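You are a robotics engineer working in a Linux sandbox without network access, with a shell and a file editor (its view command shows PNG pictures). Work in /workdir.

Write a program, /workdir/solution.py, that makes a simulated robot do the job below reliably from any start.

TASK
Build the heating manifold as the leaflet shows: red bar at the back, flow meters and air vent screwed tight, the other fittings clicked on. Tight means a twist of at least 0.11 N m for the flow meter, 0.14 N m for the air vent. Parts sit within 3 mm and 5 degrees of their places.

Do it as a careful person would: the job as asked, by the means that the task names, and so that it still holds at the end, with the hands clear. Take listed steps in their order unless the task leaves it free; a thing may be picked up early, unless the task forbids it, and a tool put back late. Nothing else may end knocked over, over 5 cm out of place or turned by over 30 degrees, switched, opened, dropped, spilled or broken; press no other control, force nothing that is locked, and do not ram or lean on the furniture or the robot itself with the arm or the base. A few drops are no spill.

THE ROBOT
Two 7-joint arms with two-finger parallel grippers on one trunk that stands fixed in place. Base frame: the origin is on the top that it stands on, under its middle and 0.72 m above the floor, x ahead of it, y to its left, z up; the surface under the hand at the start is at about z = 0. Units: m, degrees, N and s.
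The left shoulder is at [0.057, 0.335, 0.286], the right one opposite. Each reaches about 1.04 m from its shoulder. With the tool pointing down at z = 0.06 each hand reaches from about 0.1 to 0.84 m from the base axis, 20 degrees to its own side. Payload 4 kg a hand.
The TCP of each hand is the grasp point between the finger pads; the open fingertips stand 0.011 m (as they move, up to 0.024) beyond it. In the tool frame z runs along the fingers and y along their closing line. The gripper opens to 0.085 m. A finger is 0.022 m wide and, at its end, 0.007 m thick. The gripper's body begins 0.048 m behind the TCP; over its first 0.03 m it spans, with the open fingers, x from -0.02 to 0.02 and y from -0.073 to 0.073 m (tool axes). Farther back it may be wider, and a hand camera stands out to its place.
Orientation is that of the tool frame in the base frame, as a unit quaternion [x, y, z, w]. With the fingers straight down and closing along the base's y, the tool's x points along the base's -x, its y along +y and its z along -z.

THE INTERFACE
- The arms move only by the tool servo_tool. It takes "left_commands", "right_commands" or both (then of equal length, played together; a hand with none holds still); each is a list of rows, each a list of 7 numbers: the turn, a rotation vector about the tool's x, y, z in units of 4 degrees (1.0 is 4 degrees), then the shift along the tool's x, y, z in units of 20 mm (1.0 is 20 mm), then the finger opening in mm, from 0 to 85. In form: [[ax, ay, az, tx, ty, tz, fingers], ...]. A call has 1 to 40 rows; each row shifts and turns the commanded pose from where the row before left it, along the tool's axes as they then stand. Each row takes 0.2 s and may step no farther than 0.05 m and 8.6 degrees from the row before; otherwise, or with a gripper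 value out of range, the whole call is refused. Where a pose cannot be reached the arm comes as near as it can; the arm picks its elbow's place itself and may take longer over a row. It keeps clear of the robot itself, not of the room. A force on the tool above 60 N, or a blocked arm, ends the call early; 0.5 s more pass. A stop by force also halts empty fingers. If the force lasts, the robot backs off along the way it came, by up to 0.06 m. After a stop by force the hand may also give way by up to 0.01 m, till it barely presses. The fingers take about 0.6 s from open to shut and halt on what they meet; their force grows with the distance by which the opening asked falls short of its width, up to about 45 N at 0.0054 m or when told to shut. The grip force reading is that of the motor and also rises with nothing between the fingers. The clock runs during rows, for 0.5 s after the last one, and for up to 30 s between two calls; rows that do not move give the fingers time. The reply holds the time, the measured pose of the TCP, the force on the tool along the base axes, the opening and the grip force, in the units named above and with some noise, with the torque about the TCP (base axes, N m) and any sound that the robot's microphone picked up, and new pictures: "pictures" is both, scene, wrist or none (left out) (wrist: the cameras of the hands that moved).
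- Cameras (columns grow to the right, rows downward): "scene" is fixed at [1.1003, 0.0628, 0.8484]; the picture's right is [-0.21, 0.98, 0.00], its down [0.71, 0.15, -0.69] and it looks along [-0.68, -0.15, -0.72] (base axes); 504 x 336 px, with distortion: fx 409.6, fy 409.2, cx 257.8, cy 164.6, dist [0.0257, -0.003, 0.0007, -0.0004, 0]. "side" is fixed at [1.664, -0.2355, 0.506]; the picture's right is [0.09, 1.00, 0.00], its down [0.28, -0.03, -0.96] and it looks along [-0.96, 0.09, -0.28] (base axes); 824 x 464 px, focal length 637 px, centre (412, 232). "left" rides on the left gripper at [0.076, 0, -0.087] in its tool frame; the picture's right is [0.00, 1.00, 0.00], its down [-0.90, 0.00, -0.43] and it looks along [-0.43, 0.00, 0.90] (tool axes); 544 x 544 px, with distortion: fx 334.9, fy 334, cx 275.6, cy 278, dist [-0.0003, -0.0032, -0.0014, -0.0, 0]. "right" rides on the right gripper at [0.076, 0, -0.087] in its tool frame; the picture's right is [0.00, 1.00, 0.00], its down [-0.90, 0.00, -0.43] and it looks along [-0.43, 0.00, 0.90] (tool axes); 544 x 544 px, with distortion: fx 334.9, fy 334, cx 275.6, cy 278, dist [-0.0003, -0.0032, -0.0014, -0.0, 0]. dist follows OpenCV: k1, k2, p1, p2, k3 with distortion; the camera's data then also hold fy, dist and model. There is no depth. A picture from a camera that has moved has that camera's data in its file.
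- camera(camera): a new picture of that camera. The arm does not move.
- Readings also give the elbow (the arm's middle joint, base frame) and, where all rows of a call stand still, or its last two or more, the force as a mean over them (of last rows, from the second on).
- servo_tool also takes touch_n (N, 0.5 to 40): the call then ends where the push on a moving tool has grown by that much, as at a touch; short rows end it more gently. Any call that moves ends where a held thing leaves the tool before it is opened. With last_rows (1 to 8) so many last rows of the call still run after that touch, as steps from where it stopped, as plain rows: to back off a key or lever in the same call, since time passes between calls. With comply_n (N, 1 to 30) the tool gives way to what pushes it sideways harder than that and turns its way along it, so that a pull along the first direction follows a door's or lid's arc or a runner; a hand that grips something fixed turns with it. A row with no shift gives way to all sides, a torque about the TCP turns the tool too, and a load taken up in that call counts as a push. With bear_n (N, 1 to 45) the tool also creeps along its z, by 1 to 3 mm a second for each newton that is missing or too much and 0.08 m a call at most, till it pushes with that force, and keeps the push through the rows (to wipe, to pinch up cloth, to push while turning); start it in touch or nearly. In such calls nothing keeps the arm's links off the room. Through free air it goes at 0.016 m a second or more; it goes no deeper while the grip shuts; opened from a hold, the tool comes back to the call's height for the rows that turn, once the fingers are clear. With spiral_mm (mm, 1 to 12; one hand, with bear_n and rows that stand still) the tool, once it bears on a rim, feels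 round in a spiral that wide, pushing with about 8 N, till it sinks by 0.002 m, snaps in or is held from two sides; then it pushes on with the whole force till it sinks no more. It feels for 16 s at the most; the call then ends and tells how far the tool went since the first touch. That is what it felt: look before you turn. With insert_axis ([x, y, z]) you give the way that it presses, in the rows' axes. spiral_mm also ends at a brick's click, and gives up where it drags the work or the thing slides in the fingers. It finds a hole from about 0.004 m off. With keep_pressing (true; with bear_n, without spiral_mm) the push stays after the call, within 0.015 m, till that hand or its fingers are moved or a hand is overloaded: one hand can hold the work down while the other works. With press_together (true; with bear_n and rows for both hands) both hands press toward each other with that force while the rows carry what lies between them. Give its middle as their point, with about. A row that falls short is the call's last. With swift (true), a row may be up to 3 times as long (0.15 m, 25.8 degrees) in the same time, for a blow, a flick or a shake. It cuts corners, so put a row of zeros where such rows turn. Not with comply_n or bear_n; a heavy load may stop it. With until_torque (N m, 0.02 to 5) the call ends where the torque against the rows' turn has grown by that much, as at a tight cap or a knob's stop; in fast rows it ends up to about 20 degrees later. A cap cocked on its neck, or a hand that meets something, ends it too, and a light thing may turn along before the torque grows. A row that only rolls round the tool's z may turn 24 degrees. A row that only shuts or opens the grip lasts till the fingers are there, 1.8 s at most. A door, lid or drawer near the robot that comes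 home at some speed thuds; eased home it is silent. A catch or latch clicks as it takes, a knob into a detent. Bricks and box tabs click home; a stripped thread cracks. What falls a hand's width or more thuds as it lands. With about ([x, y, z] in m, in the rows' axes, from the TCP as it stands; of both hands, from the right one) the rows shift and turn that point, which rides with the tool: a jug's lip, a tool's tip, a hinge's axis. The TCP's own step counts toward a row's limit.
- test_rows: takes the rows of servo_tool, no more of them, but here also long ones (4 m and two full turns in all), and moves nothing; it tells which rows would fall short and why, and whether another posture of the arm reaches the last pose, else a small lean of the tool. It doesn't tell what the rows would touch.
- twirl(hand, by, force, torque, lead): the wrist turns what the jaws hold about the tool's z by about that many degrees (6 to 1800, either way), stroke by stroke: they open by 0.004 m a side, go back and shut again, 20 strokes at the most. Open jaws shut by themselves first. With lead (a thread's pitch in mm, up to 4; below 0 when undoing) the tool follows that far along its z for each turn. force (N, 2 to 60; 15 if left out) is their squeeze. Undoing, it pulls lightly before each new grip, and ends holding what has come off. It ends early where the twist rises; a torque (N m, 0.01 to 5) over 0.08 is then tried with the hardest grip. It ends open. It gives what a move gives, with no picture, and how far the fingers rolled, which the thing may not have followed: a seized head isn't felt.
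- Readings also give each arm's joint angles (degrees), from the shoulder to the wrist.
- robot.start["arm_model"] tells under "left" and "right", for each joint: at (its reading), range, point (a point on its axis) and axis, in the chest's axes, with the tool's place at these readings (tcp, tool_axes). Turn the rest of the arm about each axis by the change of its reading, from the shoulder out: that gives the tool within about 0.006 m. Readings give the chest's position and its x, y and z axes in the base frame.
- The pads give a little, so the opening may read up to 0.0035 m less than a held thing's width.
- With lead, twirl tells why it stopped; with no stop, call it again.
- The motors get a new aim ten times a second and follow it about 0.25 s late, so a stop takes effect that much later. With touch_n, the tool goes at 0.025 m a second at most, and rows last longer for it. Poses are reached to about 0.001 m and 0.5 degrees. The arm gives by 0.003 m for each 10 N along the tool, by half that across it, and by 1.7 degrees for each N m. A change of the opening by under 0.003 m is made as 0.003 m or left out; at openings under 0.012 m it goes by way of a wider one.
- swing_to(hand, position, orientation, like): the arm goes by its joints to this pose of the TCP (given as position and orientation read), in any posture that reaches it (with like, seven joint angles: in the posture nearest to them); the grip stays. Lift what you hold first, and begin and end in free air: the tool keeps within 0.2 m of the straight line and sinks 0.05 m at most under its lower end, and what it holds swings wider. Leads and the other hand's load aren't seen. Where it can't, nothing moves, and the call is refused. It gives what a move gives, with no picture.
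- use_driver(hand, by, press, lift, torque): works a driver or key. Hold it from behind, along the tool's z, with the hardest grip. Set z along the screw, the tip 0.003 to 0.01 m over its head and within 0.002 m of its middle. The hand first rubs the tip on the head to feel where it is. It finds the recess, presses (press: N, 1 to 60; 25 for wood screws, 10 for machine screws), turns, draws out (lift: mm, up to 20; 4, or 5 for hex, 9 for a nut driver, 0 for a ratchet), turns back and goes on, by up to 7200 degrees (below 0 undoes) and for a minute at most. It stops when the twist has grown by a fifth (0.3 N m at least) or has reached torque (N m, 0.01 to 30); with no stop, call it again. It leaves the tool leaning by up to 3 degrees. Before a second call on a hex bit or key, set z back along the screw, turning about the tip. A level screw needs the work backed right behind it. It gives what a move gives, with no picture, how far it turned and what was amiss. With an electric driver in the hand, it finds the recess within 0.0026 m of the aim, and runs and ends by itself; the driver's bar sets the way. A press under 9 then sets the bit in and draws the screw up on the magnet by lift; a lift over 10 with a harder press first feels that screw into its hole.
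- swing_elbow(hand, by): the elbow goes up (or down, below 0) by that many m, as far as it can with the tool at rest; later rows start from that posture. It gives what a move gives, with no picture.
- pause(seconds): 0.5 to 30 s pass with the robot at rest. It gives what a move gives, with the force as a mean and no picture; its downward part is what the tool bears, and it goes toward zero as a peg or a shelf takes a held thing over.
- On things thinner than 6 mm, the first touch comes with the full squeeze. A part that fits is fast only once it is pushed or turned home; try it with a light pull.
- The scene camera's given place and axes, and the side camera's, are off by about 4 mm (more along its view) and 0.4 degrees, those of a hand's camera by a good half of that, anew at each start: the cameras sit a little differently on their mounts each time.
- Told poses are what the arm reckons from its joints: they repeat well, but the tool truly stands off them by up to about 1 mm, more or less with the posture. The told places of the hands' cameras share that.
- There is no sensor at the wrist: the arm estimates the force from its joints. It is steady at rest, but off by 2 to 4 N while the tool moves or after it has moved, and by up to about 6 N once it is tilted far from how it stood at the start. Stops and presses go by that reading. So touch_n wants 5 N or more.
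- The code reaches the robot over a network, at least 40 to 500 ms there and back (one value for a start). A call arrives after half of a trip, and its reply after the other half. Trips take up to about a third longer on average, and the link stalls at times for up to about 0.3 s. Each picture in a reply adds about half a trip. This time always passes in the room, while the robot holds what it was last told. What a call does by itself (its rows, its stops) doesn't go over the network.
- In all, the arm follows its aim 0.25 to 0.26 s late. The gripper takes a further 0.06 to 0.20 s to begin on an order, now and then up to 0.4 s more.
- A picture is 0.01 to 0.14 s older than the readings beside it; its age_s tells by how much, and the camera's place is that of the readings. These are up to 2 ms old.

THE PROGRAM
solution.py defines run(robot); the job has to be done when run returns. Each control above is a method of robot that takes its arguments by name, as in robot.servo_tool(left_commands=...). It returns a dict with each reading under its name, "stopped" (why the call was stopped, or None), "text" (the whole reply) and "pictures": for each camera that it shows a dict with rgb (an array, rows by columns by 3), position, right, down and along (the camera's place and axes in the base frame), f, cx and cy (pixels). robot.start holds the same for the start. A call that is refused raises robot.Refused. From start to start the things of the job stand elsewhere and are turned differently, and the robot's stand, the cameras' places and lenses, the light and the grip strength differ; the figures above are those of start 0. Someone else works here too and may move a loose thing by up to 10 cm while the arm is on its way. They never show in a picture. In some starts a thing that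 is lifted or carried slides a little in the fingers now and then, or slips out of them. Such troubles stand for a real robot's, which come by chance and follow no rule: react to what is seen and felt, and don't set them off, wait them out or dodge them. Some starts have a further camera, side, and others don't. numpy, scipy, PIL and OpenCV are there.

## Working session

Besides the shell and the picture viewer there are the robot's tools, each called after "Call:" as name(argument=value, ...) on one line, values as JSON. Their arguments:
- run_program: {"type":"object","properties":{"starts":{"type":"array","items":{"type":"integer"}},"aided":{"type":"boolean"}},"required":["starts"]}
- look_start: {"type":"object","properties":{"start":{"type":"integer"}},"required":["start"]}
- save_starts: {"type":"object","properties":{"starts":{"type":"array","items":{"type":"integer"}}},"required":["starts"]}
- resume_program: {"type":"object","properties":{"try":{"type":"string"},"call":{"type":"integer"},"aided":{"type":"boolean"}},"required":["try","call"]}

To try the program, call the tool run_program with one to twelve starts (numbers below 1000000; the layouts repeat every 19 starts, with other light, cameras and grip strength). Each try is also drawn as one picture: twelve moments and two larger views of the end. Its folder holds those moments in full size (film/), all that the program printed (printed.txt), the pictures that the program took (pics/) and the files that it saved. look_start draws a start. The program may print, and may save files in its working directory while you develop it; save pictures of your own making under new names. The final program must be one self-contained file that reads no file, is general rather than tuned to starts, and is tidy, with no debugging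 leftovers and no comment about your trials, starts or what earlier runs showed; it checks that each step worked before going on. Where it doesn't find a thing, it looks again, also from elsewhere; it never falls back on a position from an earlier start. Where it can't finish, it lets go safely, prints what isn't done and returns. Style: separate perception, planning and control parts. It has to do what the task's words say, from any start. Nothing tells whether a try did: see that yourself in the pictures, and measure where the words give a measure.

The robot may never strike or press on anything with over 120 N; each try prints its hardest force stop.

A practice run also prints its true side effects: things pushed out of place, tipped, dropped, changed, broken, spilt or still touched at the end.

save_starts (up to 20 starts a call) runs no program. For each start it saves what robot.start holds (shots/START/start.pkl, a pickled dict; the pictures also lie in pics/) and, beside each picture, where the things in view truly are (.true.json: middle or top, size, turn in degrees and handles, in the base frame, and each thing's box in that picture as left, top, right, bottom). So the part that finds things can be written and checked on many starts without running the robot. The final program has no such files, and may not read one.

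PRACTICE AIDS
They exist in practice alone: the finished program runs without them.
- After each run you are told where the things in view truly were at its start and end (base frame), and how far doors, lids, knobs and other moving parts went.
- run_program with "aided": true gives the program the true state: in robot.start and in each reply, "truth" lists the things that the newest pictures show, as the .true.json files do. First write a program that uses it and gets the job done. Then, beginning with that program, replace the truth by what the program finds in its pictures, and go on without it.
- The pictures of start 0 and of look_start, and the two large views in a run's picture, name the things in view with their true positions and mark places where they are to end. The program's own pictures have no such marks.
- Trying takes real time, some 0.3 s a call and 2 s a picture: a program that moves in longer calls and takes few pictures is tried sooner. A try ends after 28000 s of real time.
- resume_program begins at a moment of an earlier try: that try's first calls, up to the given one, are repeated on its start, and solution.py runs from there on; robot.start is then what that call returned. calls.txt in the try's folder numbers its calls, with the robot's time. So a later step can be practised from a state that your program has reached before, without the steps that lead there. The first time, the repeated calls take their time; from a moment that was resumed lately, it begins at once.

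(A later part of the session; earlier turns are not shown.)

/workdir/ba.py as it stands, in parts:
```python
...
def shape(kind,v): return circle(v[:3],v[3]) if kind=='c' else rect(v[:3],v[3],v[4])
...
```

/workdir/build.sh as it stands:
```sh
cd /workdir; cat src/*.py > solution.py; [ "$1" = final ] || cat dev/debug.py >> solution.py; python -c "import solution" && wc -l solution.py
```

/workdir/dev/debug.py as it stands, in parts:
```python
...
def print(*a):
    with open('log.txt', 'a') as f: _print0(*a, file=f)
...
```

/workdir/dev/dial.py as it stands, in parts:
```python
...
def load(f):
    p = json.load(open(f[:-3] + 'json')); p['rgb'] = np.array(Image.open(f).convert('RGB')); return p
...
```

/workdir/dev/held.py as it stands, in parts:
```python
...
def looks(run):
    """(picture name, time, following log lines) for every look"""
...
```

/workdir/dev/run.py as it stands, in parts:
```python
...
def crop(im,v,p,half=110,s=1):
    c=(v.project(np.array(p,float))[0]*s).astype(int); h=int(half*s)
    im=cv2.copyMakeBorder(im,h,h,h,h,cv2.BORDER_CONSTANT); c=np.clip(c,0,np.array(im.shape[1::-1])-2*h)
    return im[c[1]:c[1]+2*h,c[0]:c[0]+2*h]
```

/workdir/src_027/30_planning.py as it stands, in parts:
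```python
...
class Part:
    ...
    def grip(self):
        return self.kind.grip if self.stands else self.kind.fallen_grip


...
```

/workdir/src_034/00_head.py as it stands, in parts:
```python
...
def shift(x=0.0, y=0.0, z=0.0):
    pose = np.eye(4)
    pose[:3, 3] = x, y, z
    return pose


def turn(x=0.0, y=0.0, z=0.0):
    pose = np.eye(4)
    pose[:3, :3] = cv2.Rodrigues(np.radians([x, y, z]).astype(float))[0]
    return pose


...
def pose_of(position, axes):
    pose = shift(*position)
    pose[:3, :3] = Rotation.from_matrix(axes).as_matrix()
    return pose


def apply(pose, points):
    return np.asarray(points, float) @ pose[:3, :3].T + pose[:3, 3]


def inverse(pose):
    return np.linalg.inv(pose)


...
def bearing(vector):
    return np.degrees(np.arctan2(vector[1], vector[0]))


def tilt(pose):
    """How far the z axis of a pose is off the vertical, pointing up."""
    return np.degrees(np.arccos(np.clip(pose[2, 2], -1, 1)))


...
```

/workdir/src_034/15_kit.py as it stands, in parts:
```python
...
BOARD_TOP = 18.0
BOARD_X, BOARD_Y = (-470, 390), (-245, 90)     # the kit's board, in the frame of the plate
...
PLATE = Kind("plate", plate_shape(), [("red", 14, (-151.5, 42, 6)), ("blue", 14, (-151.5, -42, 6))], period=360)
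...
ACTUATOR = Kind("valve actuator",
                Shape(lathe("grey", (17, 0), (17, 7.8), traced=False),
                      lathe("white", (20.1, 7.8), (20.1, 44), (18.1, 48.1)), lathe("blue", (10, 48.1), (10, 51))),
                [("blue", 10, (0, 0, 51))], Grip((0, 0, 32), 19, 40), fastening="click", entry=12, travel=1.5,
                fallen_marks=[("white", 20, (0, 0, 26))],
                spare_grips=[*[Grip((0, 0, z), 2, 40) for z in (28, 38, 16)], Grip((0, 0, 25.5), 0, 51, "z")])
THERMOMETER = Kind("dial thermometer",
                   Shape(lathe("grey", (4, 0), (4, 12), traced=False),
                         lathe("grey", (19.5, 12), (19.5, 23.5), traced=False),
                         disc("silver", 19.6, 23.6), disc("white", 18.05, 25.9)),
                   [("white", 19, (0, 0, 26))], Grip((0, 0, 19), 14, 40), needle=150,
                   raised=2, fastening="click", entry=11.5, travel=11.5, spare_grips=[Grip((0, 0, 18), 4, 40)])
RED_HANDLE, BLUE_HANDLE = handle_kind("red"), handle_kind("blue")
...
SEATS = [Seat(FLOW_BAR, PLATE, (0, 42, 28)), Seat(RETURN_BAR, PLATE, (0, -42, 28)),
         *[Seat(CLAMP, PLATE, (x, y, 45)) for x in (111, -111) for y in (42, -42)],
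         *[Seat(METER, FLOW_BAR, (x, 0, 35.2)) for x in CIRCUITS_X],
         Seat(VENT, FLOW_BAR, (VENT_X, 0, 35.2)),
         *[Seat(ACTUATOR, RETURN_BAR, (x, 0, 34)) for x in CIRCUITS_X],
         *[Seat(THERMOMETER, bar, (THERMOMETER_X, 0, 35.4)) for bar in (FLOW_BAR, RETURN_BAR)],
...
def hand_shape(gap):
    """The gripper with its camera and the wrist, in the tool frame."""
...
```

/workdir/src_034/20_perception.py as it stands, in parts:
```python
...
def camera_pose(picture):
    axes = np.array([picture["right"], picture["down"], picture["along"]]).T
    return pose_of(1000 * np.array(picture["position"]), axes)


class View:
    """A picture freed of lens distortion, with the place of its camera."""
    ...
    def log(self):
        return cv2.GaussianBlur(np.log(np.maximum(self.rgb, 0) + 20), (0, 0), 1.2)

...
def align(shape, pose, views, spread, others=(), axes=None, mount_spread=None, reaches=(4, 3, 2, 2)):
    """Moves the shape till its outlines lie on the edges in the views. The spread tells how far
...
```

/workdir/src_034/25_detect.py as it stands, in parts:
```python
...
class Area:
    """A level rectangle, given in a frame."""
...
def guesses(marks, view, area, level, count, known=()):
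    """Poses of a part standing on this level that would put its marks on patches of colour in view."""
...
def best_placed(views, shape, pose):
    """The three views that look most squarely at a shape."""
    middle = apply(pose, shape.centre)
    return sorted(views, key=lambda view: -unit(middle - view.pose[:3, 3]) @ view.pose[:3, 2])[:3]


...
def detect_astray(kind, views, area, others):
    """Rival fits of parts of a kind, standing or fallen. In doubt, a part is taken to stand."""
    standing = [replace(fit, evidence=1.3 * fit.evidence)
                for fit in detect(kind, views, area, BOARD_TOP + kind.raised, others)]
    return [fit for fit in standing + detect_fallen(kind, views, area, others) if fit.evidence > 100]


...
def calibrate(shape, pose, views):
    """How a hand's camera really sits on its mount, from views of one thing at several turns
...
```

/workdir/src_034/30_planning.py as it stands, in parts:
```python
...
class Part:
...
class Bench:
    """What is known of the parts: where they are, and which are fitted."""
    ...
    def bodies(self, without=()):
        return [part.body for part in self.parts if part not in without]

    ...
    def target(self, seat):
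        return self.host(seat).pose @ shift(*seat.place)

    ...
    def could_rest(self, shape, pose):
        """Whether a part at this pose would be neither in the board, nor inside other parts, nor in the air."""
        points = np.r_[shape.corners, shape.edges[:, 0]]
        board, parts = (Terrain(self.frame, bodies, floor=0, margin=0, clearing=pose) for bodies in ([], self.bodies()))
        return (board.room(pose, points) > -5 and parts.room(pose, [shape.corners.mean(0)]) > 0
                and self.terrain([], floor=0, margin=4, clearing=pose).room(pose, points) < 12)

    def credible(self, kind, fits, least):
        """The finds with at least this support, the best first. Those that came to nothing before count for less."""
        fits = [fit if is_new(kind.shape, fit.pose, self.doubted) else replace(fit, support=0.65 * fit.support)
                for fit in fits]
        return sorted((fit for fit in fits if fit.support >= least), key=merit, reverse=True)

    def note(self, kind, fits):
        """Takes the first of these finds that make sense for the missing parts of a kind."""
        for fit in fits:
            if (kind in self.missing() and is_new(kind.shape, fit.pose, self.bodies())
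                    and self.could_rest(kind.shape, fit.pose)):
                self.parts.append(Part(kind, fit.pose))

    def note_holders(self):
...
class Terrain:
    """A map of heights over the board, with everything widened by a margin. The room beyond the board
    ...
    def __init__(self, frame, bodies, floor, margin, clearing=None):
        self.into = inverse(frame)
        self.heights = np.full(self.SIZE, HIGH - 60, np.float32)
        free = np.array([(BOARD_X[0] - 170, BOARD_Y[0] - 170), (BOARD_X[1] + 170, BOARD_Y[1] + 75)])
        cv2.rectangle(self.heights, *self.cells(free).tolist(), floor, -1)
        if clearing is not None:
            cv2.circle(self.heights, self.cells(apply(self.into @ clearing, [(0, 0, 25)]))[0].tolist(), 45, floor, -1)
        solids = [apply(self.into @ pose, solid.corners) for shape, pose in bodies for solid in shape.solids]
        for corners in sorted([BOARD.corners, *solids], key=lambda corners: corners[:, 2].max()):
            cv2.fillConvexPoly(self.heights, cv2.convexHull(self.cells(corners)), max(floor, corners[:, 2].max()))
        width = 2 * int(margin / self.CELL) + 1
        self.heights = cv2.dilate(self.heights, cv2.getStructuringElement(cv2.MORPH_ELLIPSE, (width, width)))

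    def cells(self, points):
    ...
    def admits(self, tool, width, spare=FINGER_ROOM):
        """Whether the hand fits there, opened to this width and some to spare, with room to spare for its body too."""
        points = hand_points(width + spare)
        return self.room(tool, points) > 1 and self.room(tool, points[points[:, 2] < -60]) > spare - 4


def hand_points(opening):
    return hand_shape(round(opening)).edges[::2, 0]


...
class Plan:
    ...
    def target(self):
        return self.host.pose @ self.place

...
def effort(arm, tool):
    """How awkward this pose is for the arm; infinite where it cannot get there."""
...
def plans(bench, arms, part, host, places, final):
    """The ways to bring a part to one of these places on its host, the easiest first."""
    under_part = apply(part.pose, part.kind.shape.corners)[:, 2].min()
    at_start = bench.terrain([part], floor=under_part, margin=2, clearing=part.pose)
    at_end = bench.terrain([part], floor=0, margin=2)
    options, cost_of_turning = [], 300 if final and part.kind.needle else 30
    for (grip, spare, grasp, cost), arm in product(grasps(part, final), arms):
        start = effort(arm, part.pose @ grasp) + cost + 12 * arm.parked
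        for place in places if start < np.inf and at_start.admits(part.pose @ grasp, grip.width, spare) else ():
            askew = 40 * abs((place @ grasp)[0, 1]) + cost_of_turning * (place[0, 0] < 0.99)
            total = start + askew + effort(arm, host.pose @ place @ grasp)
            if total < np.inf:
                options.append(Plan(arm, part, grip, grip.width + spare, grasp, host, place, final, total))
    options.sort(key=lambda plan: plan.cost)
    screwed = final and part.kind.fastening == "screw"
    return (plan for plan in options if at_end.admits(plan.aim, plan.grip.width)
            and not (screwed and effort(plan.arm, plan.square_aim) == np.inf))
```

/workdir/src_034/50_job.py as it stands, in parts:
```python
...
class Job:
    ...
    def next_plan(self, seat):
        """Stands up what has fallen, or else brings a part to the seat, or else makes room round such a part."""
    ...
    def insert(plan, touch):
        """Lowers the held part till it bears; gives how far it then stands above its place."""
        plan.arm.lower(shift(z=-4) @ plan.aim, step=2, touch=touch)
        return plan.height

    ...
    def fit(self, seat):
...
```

View /tmp/s130.png

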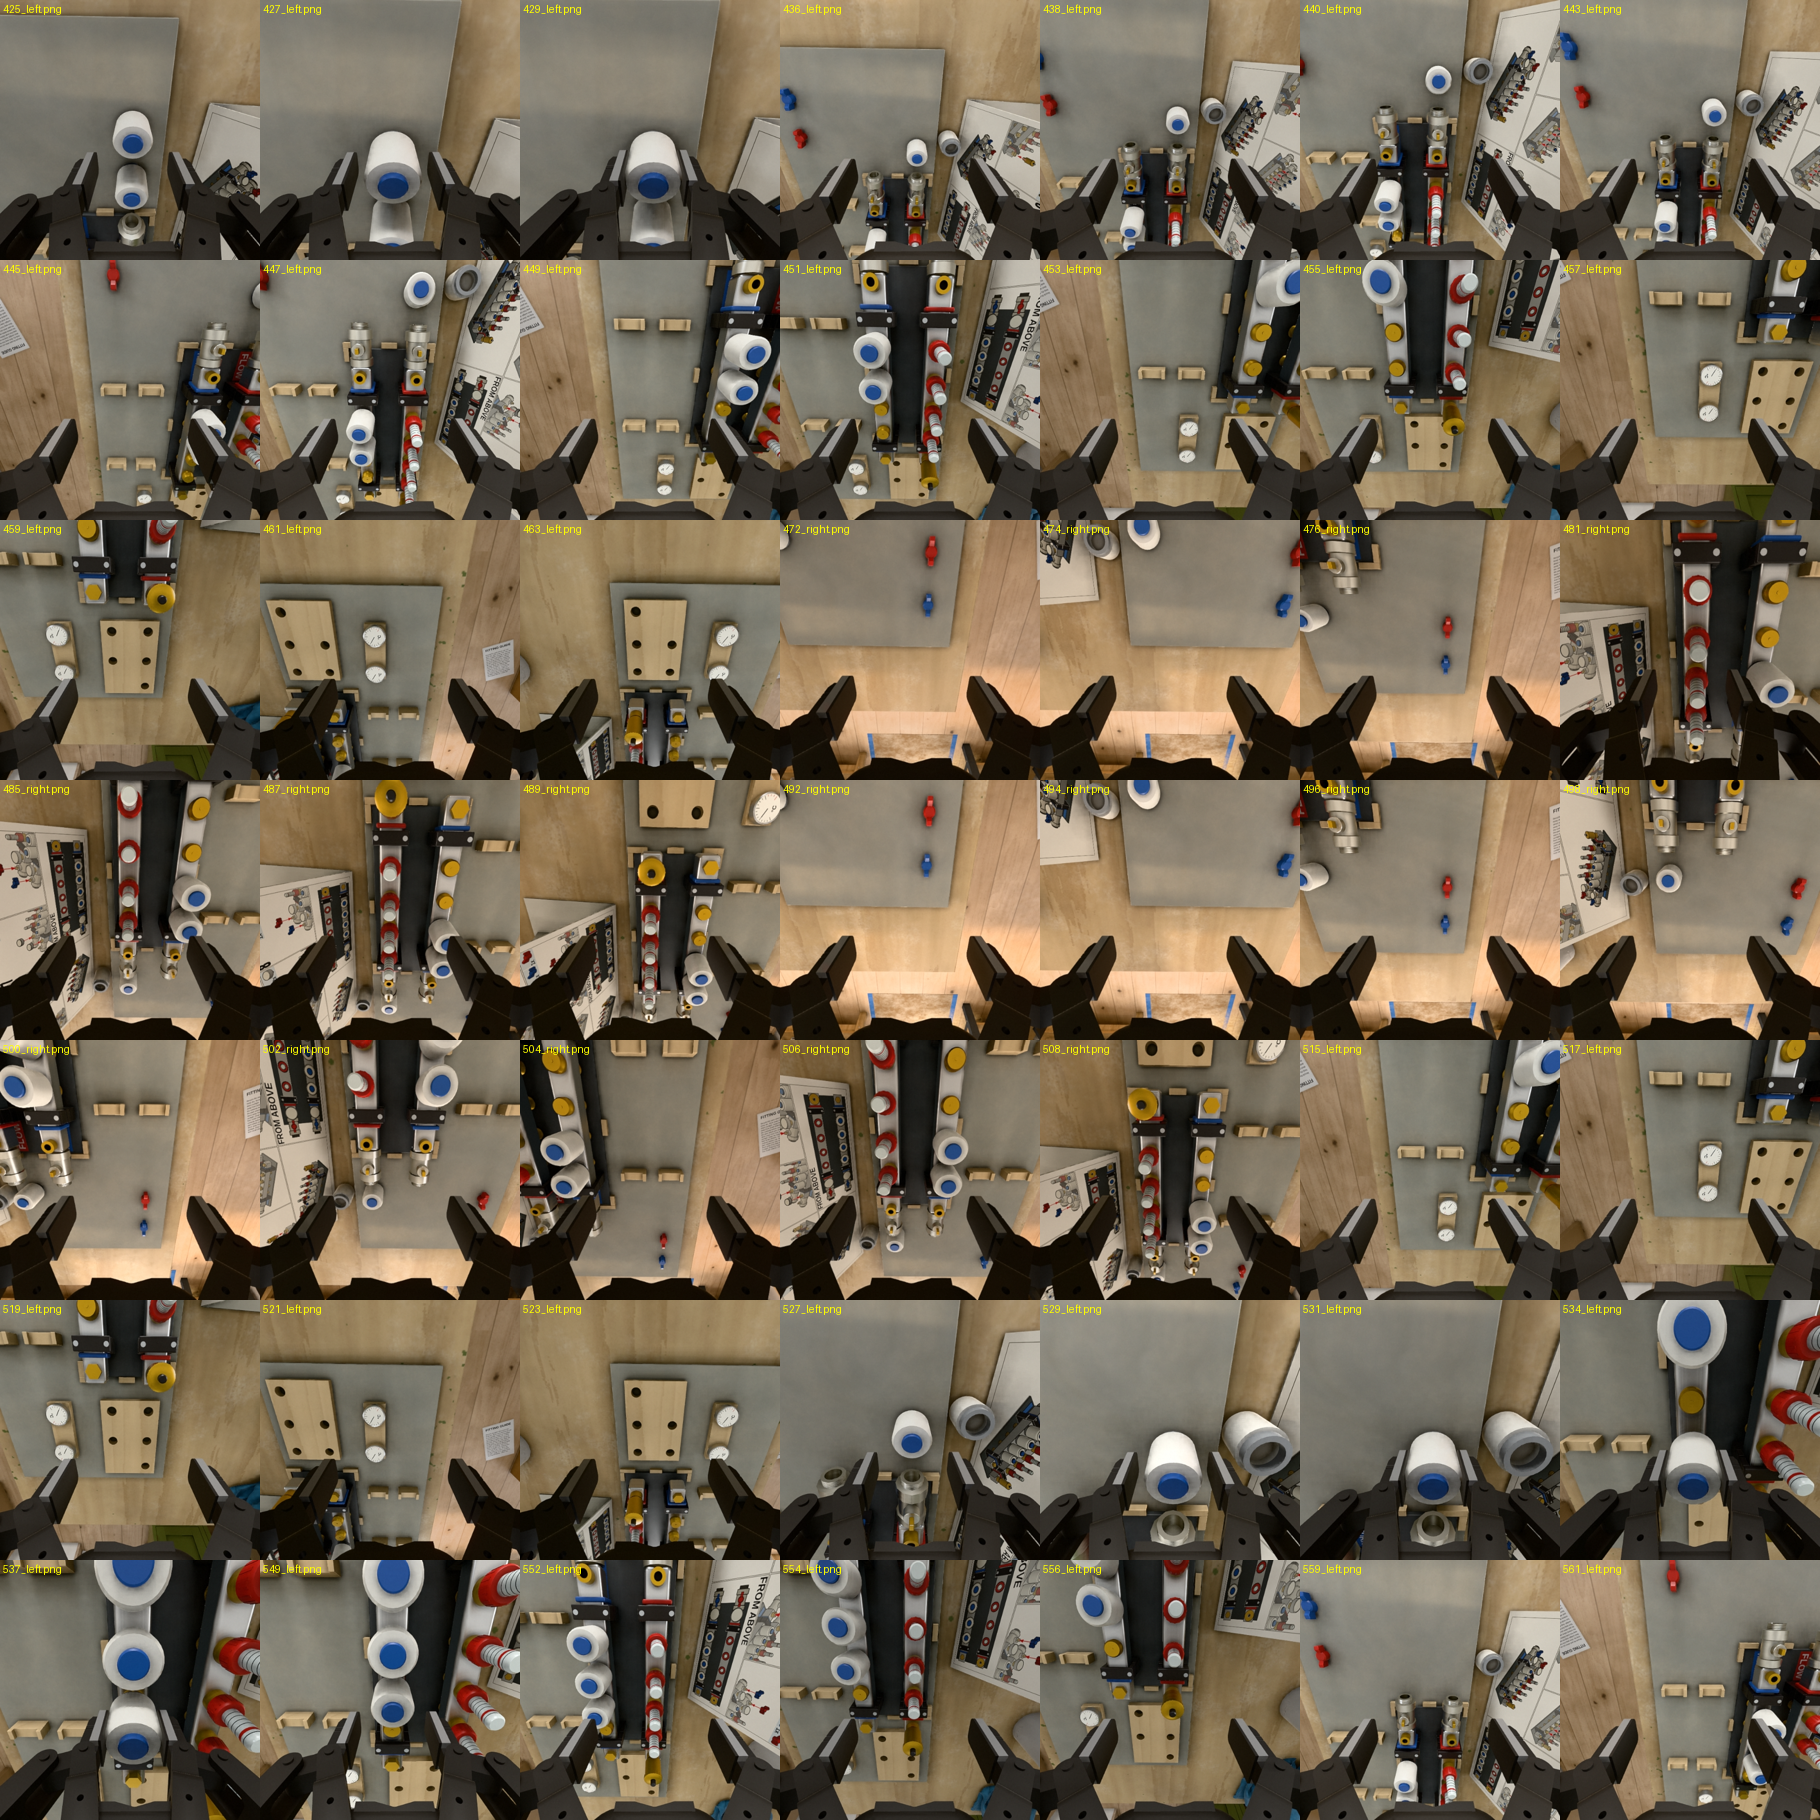

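View /tmp/s137.png

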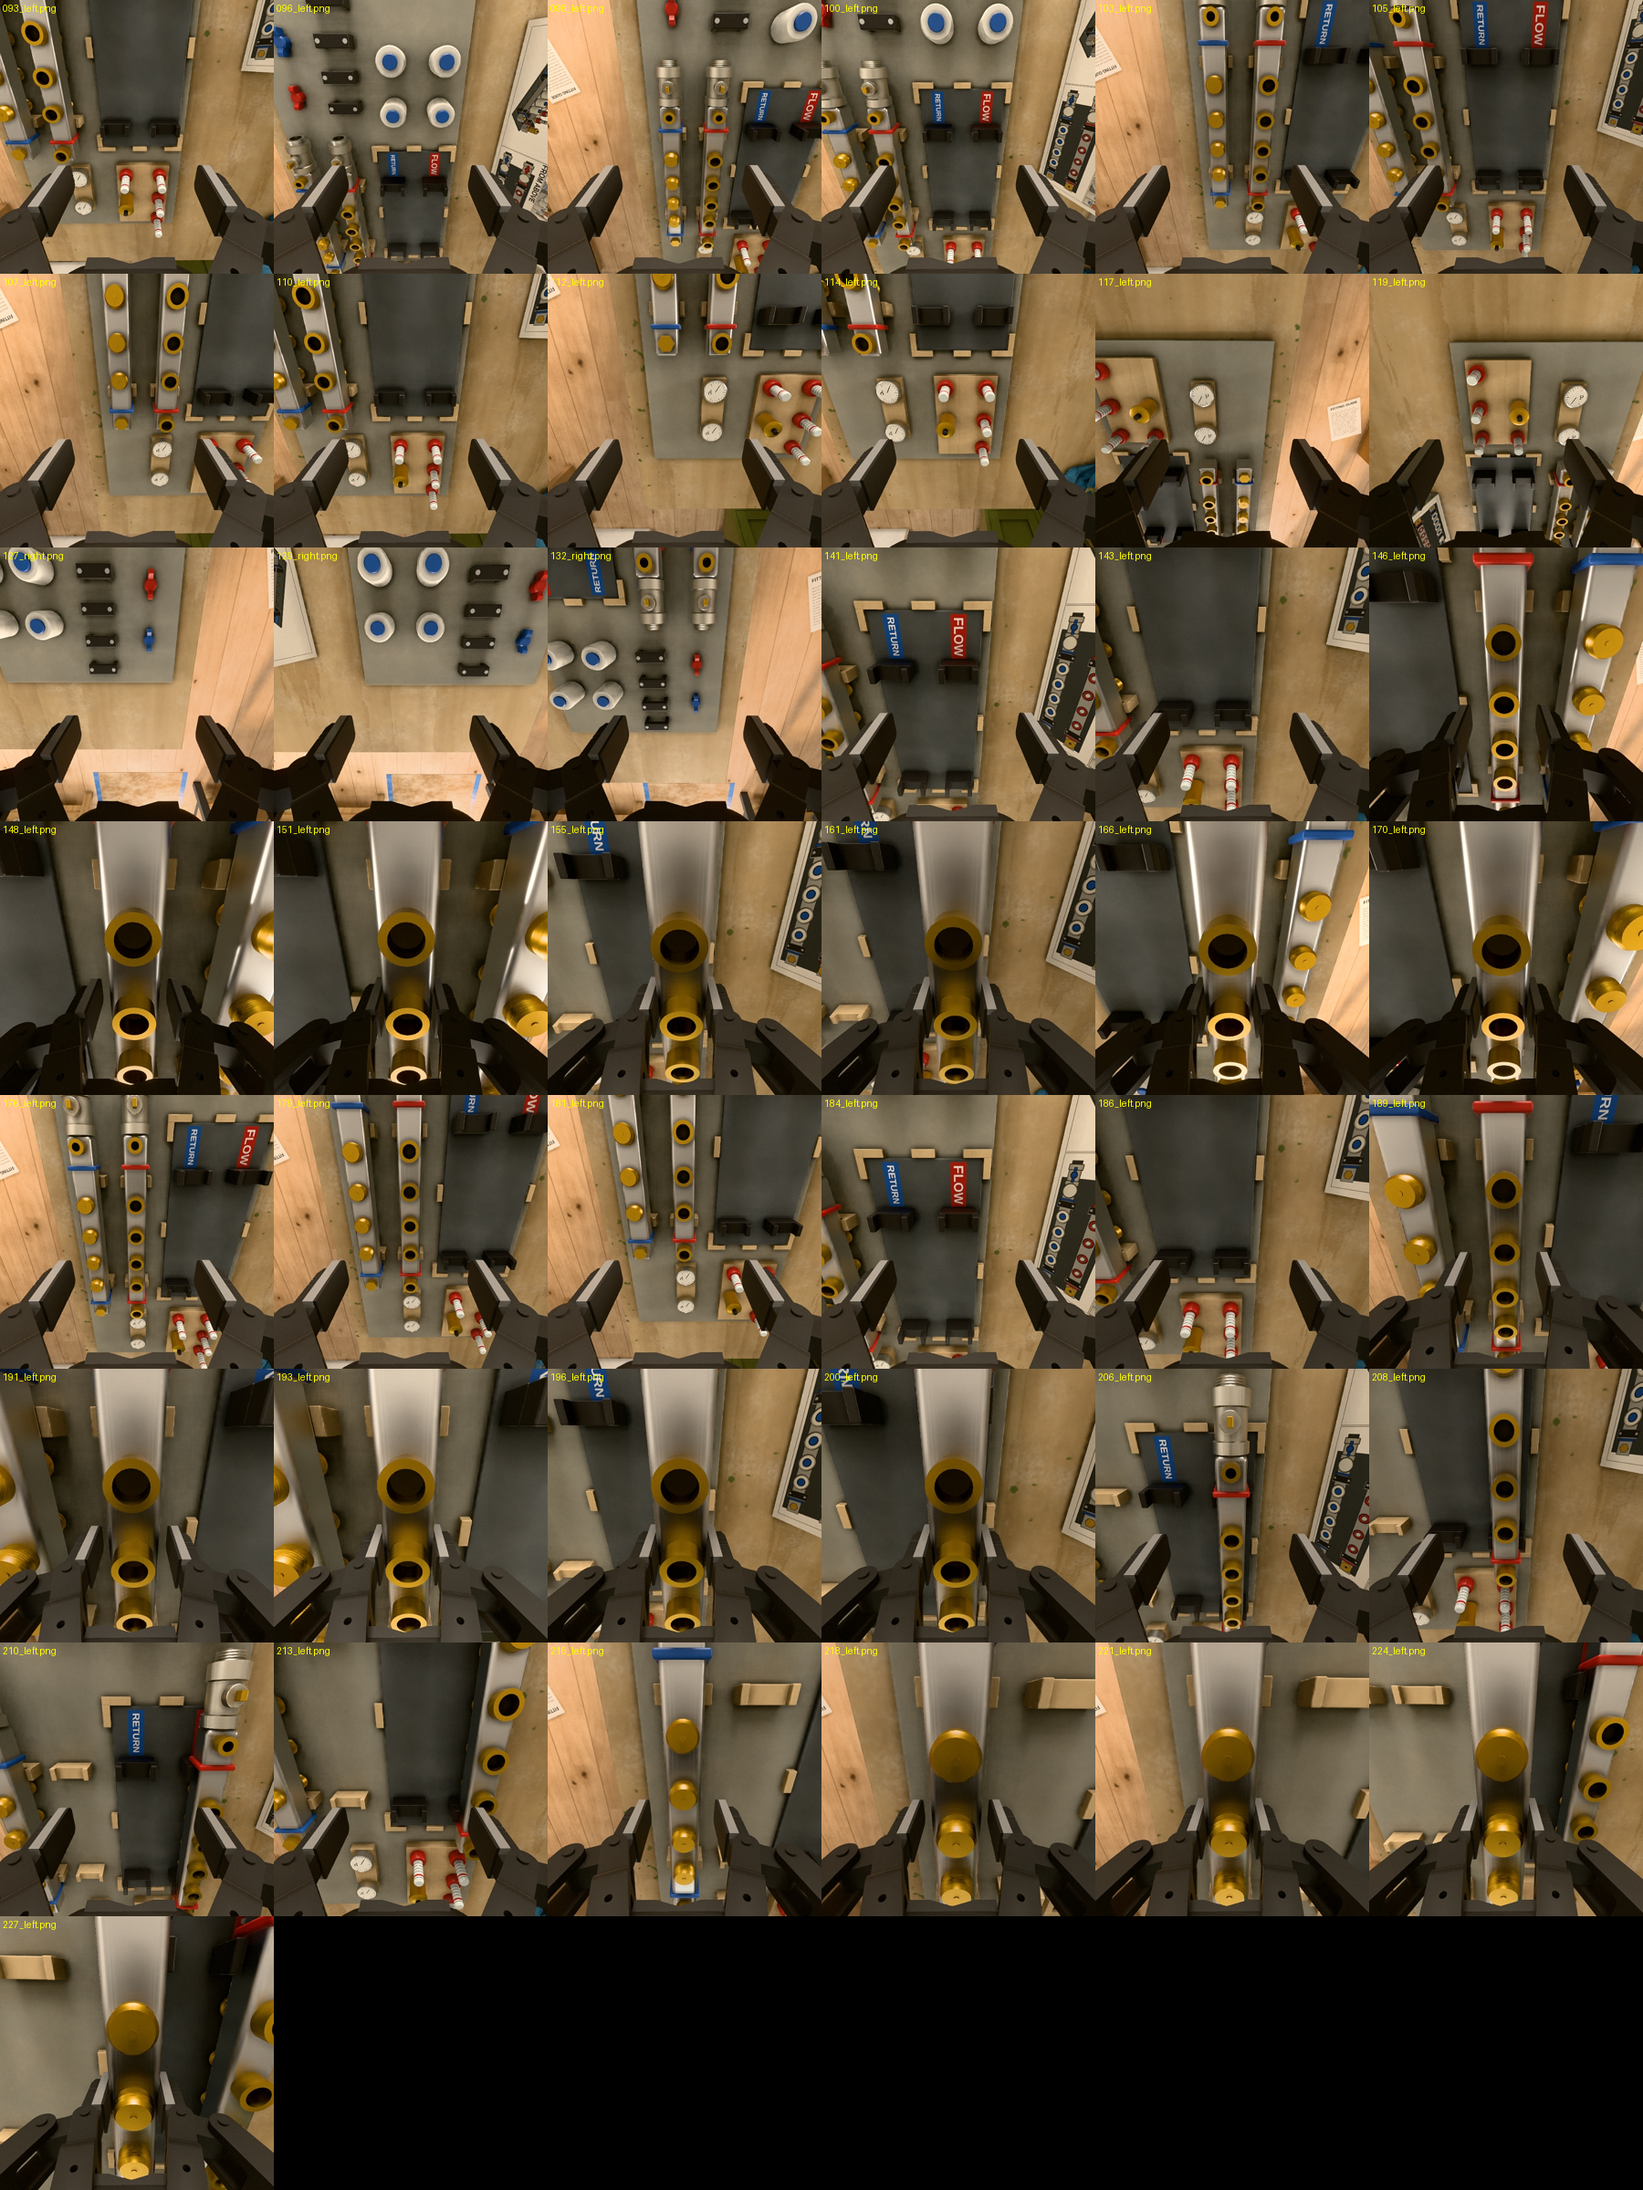

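```bash
cd /workdir; cat > dev/off.py <<'E'
"""Rebuilds views and the bench from a run that has no log."""
import sys, time; sys.path.insert(0, '/workdir/dev')
from dial import *
CAM = pose_of((76, 0, -87), np.array([[0, 1, 0], [-0.9037, 0, -0.4282], [-0.4282, 0, 0.9037]]).T)
def files(d):
    return sorted(glob.glob(f'/workdir/runs/{d}/pics/*.png'), key=lambda f: int(os.path.basename(f).split('_')[0]))
def num(f): return int(os.path.basename(f).split('_')[0])
def side(f): return os.path.basename(f)[:-4].split('_')[1]
def view(f, mount=np.eye(4), gap=85):
    p = load(f); told = camera_pose(p)
    v = View(p, told, mount, [(hand_shape(gap), told @ inverse(CAM))]); v.n = num(f); return v
def setup(d, plate):
    mounts = {}
    for s in ('left', 'right'):
        fs = [f for f in files(d) if side(f) == s and num(f) > 0][:8]
        mounts[s], plate = calibrate(PLATE.shape, plate, [view(f) for f in fs])
    return mounts, plate
def views(d, mounts, lo, hi):
    return [view(f, mounts[side(f)]) for f in files(d) if lo <= num(f) <= hi]
def bench_with(plate, n):
    b = Bench(plate)
    for seat in SEATS[:n]: b.parts.append(Part(seat.kind, b.target(seat), seat))
    return b
E
cat > dev/o130.py <<'E'
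import sys; sys.path.insert(0, '/workdir/dev')
from off import *
np.set_printoptions(precision=1, suppress=True)
d = '034_start130'
mounts, plate = setup(d, shift(396, 123, 18) @ turn(z=90))
print(plate[:3, 3], bearing(plate[:, 0]), mounts['left'] is not None, mounts['right'] is not None)
pickle.dump((mounts, plate), open('/tmp/m130.pkl', 'wb'))
b = bench_with(plate, 13)
b.parts.append(Part(ACTUATOR, shift(353, -145, 18)))
truth = shift(286, -158, 51) @ turn(x=180)
print('in board frame', apply(inverse(b.frame), truth[:3, 3]))
area = Area(b.frame, np.add(BOARD_X, (-120, 120)), np.add(BOARD_Y, (-60, 120)))
for lo, hi in ((436, 440), (436, 476)):
    vs = views(d, mounts, lo, hi); near = best_placed(vs, ACTUATOR.shape, truth)
    f = align(ACTUATOR.shape, truth, near, [5, 5, 5, 10, 10, 10], b.bodies(), reaches=(5, 4, 3, 2, 2))
    print([v.n for v in near], 'from truth', f.pose[:3, 3], tilt(f.pose), f.support, f.evidence, b.could_rest(ACTUATOR.shape, f.pose))
    for lev in (0, BOARD_TOP):
        gs = [g for v in vs for g in guesses(ACTUATOR.fallen_marks, v, area, lev, 2, [*b.bodies(), *v.blockers])]
        print(lev, len(gs), sorted(round(np.linalg.norm((g - truth)[:2, 3])) for g in gs)[:5])
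    t = time.time(); fits = detect_astray(ACTUATOR, vs, area, b.bodies())
    print(f'{time.time()-t:.0f}s', [(apply(f.pose, ACTUATOR.shape.centre).round().tolist(), round(tilt(f.pose)), round(f.support, 2), round(f.evidence)) for f in sorted(fits, key=merit)[::-1][:5]])
E
python dev/o130.py; python - <<'E'
from PIL import Image
d='/workdir/runs/034_start130/pics/'
im=Image.new('RGB',(1500,500))
for i,(n,box) in enumerate((('440_left',(290,70,450,230)),('498_right',(70,140,230,300)),('529_left',(344,190,544,390)))):
    im.paste(Image.open(d+n+'.png').crop(box).resize((500,500),Image.LANCZOS),(500*i,0))
im.save('/tmp/c130.png')
E
```

```text
[395.7 124.8  18. ] 89.9673657694459 True True
in board frame [-282.8  109.6   51. ]
[436, 438, 440] from truth [ 286.1 -158.5   52.2] 179.9408902939187 0.8851734842511415 239.88201423205936 False
0 6 [155, 161, 312, 335, 339]
18.0 6 [103, 105, 143, 305, 315]
28s [([353.0, -145.0, 43.0], 0, np.float64(0.95), 466), ([286.0, -159.0, 27.0], 180, np.float64(0.88), 240), ([286.0, -159.0, 27.0], 180, np.float64(0.88), 240), ([286.0, -158.0, 27.0], 180, np.float64(0.88), 238), ([286.0, -159.0, 26.0], 0, np.float64(0.71), 277)]
[436, 438, 443] from truth [ 286.3 -158.7   52.7] 179.6333815464326 0.8979079718549069 233.4560726822758 False
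0 34 [118, 155, 161, 260, 262]
18.0 34 [103, 105, 108, 143, 281]
113s [([353.0, -145.0, 43.0], 0, np.float64(0.95), 408), ([286.0, -159.0, 27.0], 180, np.float64(0.9), 235), ([286.0, -159.0, 27.0], 180, np.float64(0.9), 234), ([286.0, -159.0, 27.0], 179, np.float64(0.9), 234), ([286.0, -159.0, 27.0], 180, np.float64(0.89), 233)]
```

View /tmp/c130.png

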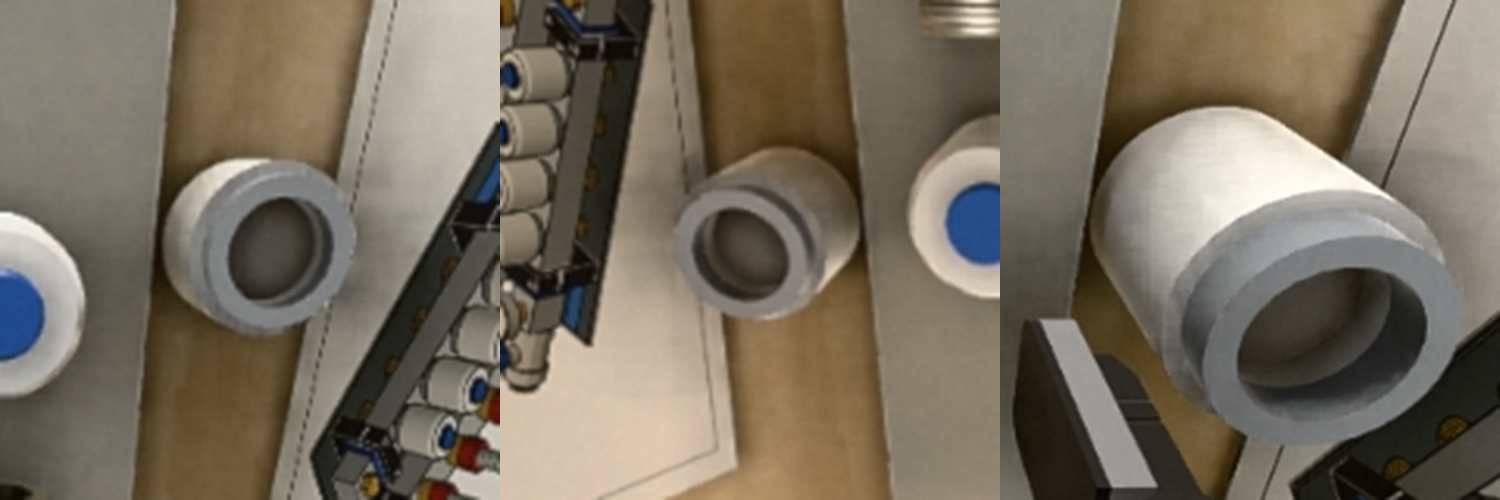

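```bash
cd /workdir; python - <<'E'
def edit(p, a, b):
    s = open(p).read(); assert s.count(a) == 1, (p, a, s.count(a)); open(p, 'w').write(s.replace(a, b))
P = 'src/30_planning.py'
edit(P, """        board, parts = (Terrain(self.frame, bodies, floor=0, margin=0, clearing=pose) for bodies in ([], self.bodies()))
""", """        board = Terrain(self.frame, [], floor=0, margin=-6, clearing=pose)
        parts = Terrain(self.frame, self.bodies(), floor=0, margin=0, clearing=pose)
""")
edit(P, """        width = 2 * int(margin / self.CELL) + 1
        self.heights = cv2.dilate(self.heights, cv2.getStructuringElement(cv2.MORPH_ELLIPSE, (width, width)))
""", """        widen, width = cv2.dilate if margin > 0 else cv2.erode, 2 * int(abs(margin) / self.CELL) + 1
        self.heights = widen(self.heights, cv2.getStructuringElement(cv2.MORPH_ELLIPSE, (width, width)))
""")
edit(P, """        start = effort(arm, part.pose @ grasp) + cost + 12 * arm.parked
        for place in places if start < np.inf and at_start.admits(part.pose @ grasp, grip.width, spare) else ():
""", """        tool = part.pose @ grasp
        start = effort(arm, tool) + cost + 12 * arm.parked
        if start == np.inf or not at_start.admits(tool, grip.width, spare):
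            continue
        needs_clearing = not at_end.admits(tool, grip.width, spare)
        for place in places:
""")
edit(P, "total = start + askew + effort(", "total = start + askew + 200 * needs_clearing + effort(")
E
sh build.sh final; awk 'length>120 {print FILENAME": "FNR}' src/*.py; cat > dev/p130.py <<'E'
import sys; sys.path.insert(0, '/workdir/dev')
from off import *
np.set_printoptions(precision=1, suppress=True)
d = '034_start130'
mounts, plate = pickle.load(open('/tmp/m130.pkl', 'rb'))
class R:
    start = pickle.load(open('/workdir/shots/16/start.pkl', 'rb'))
job = Job(R); b = job.bench = bench_with(plate, 13)
b.parts.append(Part(ACTUATOR, shift(353, -145, 18)))
for p in ((520, 345), (520, 407)): b.parts.append(Part(THERMOMETER, shift(*p, 20)))
b.parts += [Part(RED_HANDLE, shift(590, -165, 18) @ turn(z=90)), Part(BLUE_HANDLE, shift(590, -240, 18) @ turn(z=90))]
b.parts.append(Part(ACTUATOR, b.target(SEATS[11])))
b.parts.pop()
job.views = vs = views(d, mounts, 436, 440)
area = Area(b.frame, np.add(BOARD_X, (-120, 120)), np.add(BOARD_Y, (-60, 120)))
b.note(ACTUATOR, b.credible(ACTUATOR, detect_astray(ACTUATOR, vs, area, b.bodies()), 0.58))
part = b.parts[-1]; print(part.kind.name, apply(inverse(b.frame), part.pose[:3, 3]), tilt(part.pose))
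Job.joints_allow = lambda self, plan: True
t = time.time(); plan = job.next_plan(SEATS[13]); F = inverse(b.frame)
tool = F @ part.pose @ plan.grasp
print(f'{time.time()-t:.0f}s', plan.arm.side, plan.final, 'cost', plan.cost, 'tcp', tool[:3, 3], 'z', tool[:3, 2].round(2).tolist(), 'y', tool[:3, 1].round(2).tolist(), 'to', (F @ plan.target)[:3, 3], tilt(plan.target))
pts = apply(tool, hand_points(plan.opening)); print('rearmost', pts[pts[:, 1].argmax()], 'lowest', pts[pts[:, 2].argmin()])
E
python dev/p130.py
```

```text
1753 solution.py
valve actuator [-283.4  109.5   52.3] 179.95725780093443
2s left False cost 275.2152812426455 tcp [-283.4  109.5   38.7] z [0.0, -0.0, -1.0] y [-0.5, -0.86, 0.0] to [-338.  -45.   69.] 180.0
rearmost [-283.9  188.4  165.6] lowest [-310.5   85.7   19. ]
```

```bash
cd /workdir; python - <<'E'
def edit(p, a, b):
    s = open(p).read(); assert s.count(a) == 1, (p, a, s.count(a)); open(p, 'w').write(s.replace(a, b))
P = 'src/30_planning.py'
edit(P, """                self.parts.append(Part(kind, fit.pose))
""", """                self.parts.append(Part(kind, self.in_line(kind, fit.pose)))

    def in_line(self, kind, pose):
        \"\"\"A round part that stands on its head gets its y axis, and so the fingers, in line with the bars.\"\"\"
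        if kind.period or tilt(pose) < 175:
            return pose
        return pose @ turn(z=bearing((inverse(pose) @ self.frame)[:, 0]) - 90)
""")
E
sh build.sh final; python dev/p130.py; sh build.sh
```

```text
1759 solution.py
valve actuator [-283.4  109.5   52.3] 179.95725780093443
2s right False cost 320.4501124599776 tcp [-283.4  103.6   46.4] z [0.0, 0.5, -0.87] y [-1.0, -0.0, -0.0] to [-266.  -113.    38.1] 90.0
rearmost [-251.6  123.4   35.2] lowest [-317.6  103.5   23.6]
1899 solution.py
```

Call:
run_program(starts=[130])

```text
start 130: the program ran to its end; ended at 1643 s after 544 calls; force stops 0; side effects: none; picture: runs/035_start130/film.png
truly, at the start (base frame, m): flow bar middle [0.523, 0.09, 0.056], turned 90.0 degrees; return bar middle [0.595, 0.09, 0.056], turned 90.0 degrees; bar clamp middle [0.51, -0.15, 0.031], turned 90.0 degrees; bar clamp middle [0.51, -0.198, 0.031], turned 90.0 degrees; bar clamp middle [0.51, -0.246, 0.031], turned 90.0 degrees; bar clamp middle [0.51, -0.294, 0.031], turned 90.0 degrees; flow meter middle [0.355, 0.34, 0.052], turned 90.0 degrees; valve actuator middle [0.353, -0.145, 0.044], turned 90.0 degrees; flow meter middle [0.355, 0.402, 0.052], turned 90.0 degrees; valve actuator middle [0.353, -0.22, 0.044], turned 90.0 degrees; flow meter middle [0.355, 0.464, 0.052], turned 90.0 degrees; valve actuator middle [0.428, -0.145, 0.044], turned 90.0 degrees; flow meter middle [0.423, 0.34, 0.052], turned 90.0 degrees; valve actuator middle [0.428, -0.22, 0.044], turned 90.0 degrees; dial thermometer middle [0.52, 0.345, 0.033], turned 90.0 degrees; red valve handle middle [0.59, -0.165, 0.028], turned 90.0 degrees
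truly, at the end (base frame, m): flow bar middle [0.354, 0.091, 0.066], turned 90.0 degrees; return bar middle [0.438, 0.09, 0.066], turned 90.0 degrees; bar clamp middle [0.438, 0.234, 0.076], turned 90.0 degrees; bar clamp middle [0.354, 0.234, 0.076], turned -90.0 degrees; bar clamp middle [0.438, 0.012, 0.076], turned -90.0 degrees; bar clamp middle [0.354, 0.012, 0.076], turned -90.0 degrees; flow meter middle [0.354, 0.099, 0.113], turned 92.0 degrees; valve actuator middle [0.438, 0.197, 0.106], turned 90.0 degrees; flow meter middle [0.354, 0.149, 0.113], turned 87.0 degrees; valve actuator middle [0.438, 0.147, 0.106], turned 89.0 degrees; flow meter middle [0.353, 0.199, 0.113], turned 92.0 degrees; valve actuator middle [0.438, 0.097, 0.106], turned 90.0 degrees; flow meter middle [0.354, 0.049, 0.113], turned 92.0 degrees; valve actuator middle [0.438, 0.047, 0.106], turned 90.0 degrees; dial thermometer middle [0.439, -0.028, 0.094], turned 89.0 degrees; red valve handle middle [0.354, -0.067, 0.1], turned 90.0 degrees
END t1642 real 2269 cpu 38 open 0
```

```bash
cd /workdir; grep -c MISHAP runs/035_start130/log.txt; grep "^==" runs/035_start130/log.txt | sed -n '12,16p'; python - <<'E'
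import pickle,glob,os
L=pickle.load(open('runs/035_start130/looks.pkl','rb'))
fs=sorted([f for f in glob.glob('runs/035_start130/pics/*.png') if 'left' in f or 'right' in f],key=lambda f:int(os.path.basename(f).split('_')[0]))[-len(L['looks']):]
calls=[l.split() for l in open('runs/035_start130/calls.txt') if l[0].isdigit()]
for f,l in list(zip(fs,L['looks']))[95:112]:
    c=min(calls,key=lambda c:abs(float(c[1])-l['t'])); print(os.path.basename(f),c[0],c[1],end=' | ')
E
echo; awk '$1>=370 && $1<=440 {printf "%s:%s%s ", $1,$2,($4=="servo_tool"?"":"("$4")")}' runs/034_start130/calls.txt; ls runs/034_start130/pics/*.png | xargs -n1 basename | sed 's/.png//' | sort -n | awk -F_ '$1>350 && $1<445' | tr '\n' ' '
```

```text
1
== air vent at (145, 0) mm on the flow bar t1109.4 real 1508
== valve actuator at (-75, 0) mm on the return bar t1245.5 real 1740
== valve actuator at (-25, 0) mm on the return bar t1296.2 real 1812
== valve actuator at (25, 0) mm on the return bar t1341.2 real 1876
== valve actuator at (75, 0) mm on the return bar t1385.1 real 1933
381_left.png 330 1119.1 | 383_left.png 332 1121.7 | 387_left.png 335 1127.8 | 390_left.png 338 1132.1 | 398_left.png 345 1245.5 | 401_left.png 348 1254.3 | 403_left.png 350 1258.9 | 406_left.png 353 1262.9 | 411_left.png 357 1272.0 | 414_left.png 360 1276.6 | 425_left.png 371 1296.2 | 428_left.png 374 1301.9 | 430_left.png 376 1306.4 | 433_left.png 379 1309.5 | 436_left.png 382 1317.4 | 439_left.png 385 1323.5 | 450_left.png 395 1341.2 | 
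370:1299.5 371:1304.1 372:1304.9 373:1308.4 374:1309.3 375:1310.9 376:1311.7 377:1313.0 378:1315.2 379:1316.4 380:1318.5 381:1320.7 382:1322.3 383:1323.2 384:1325.2 385:1326.1 386:1328.2 387:1329.0 388:1361.0 389:1361.8 390:1365.3 391:1366.2 392:1369.2 393:1370.1 394:1373.6 395:1374.4 396:1377.5 397:1378.3 398:1381.8 399:1382.6 400:1385.7 401:1386.5 402:1390.0 403:1390.8 404:1393.8 405:1394.7 406:1401.2 407:1402.0 408:1405.1 409:1405.9 410:1412.4 411:1414.2 412:1420.6 413:1421.8 414:1428.9 415:1431.9 416:1432.9 417:1433.7 418:1436.8 419:1437.6 420:1441.1 421:1441.9 422:1472.2(test_rows) 423:1472.4(test_rows) 424:1473.6 425:1478.4 426:1479.2 427:1481.3 428:1483.4 429:1484.4 430:1485.2 431:1487.3 432:1488.1 433:1490.2 434:1491.0 435:1527.6 436:1528.4 437:1531.5 438:1532.3 439:1535.8 440:1536.6 352_left 354_left 356_left 360_left 363_left 371_left 374_left 376_left 379_left 384_left 387_left 398_left 401_left 403_left 405_left 408_left 411_left 422_left 425_left 427_left 429_left 436_left 438_left 440_left 443_left 
```

```bash
cd /workdir; grep MISHAP runs/035_start130/log.txt; sh build.sh; python - <<'E'
import pickle, numpy as np
s=pickle.load(open('runs/035_start130/state_1341.2.pkl','rb'))
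loose=[p for p in s['parts'] if p[0]=='valve actuator' and p[2] is None]
print([np.round(np.array(p[1])[:3,3]).tolist() for p in loose], [(a[1],a[2]) for a in s['arms']])
gone=min(loose,key=lambda p:p[1][1][3]); s['parts'].remove(gone)
lost=np.array(gone[1]); lost[1,3]=-150; s['lost']=lost.tolist()
l,r=s['arms']; s['arms']=[(l[0],False,20.0,l[3]),(r[0],True,r[2],r[3])]
open('solution.py','a').write(f"\n_STATE = {s!r}\n")
E
```

```text
!! MISHAP the left arm was stopped: stopped in row 5 (left hand): the held thing left the tool; the commanded pose is now the measured one t256
1899 solution.py
[[353.0, -145.0, 18.0], [354.0, -220.0, 18.0]] [(False, 52.0), (True, 60.0)]
```

Call:
resume_program(try="runs/034_start130", call=380)

```text
start 130: the program ran to its end; ended at 2941 s after 429 calls; force stops 0; side effects: none; picture: runs/036_start130/film.png
truly, at the start (base frame, m): flow bar middle [0.523, 0.09, 0.056], turned 90.0 degrees; return bar middle [0.595, 0.09, 0.056], turned 90.0 degrees; bar clamp middle [0.51, -0.15, 0.031], turned 90.0 degrees; bar clamp middle [0.51, -0.198, 0.031], turned 90.0 degrees; bar clamp middle [0.51, -0.246, 0.031], turned 90.0 degrees; bar clamp middle [0.51, -0.294, 0.031], turned 90.0 degrees; flow meter middle [0.355, 0.34, 0.052], turned 90.0 degrees; valve actuator middle [0.353, -0.145, 0.044], turned 90.0 degrees; flow meter middle [0.355, 0.402, 0.052], turned 90.0 degrees; valve actuator middle [0.353, -0.22, 0.044], turned 90.0 degrees; flow meter middle [0.355, 0.464, 0.052], turned 90.0 degrees; valve actuator middle [0.428, -0.145, 0.044], turned 90.0 degrees; flow meter middle [0.423, 0.34, 0.052], turned 90.0 degrees; valve actuator middle [0.428, -0.22, 0.044], turned 90.0 degrees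; dial thermometer middle [0.52, 0.345, 0.033], turned 90.0 degrees; red valve handle middle [0.59, -0.165, 0.028], turned 90.0 degrees
truly, at the end (base frame, m): flow bar middle [0.354, 0.092, 0.066], turned 90.0 degrees; return bar middle [0.438, 0.09, 0.066], turned 90.0 degrees; bar clamp middle [0.438, 0.234, 0.076], turned -90.0 degrees; bar clamp middle [0.354, 0.234, 0.076], turned -90.0 degrees; bar clamp middle [0.438, 0.012, 0.076], turned -90.0 degrees; bar clamp middle [0.354, 0.012, 0.076], turned -90.0 degrees; flow meter middle [0.354, 0.099, 0.113], turned 90.0 degrees; valve actuator middle [0.438, 0.147, 0.106], turned 85.0 degrees; flow meter middle [0.354, 0.149, 0.113], turned 91.0 degrees; valve actuator middle [0.286, -0.158, 0.026], turned 51.0 degrees; flow meter middle [0.354, 0.199, 0.113], turned 88.0 degrees; valve actuator middle [0.438, 0.097, 0.106], turned 89.0 degrees; flow meter middle [0.354, 0.049, 0.113], turned 92.0 degrees; valve actuator middle [0.438, 0.047, 0.106], turned 89.0 degrees; dial thermometer middle [0.52, 0.345, 0.033], turned 90.0 degrees; red valve handle middle [0.59, -0.165, 0.028], turned 90.0 degrees
END t2941 real 4296 cpu 1748 open 5
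```

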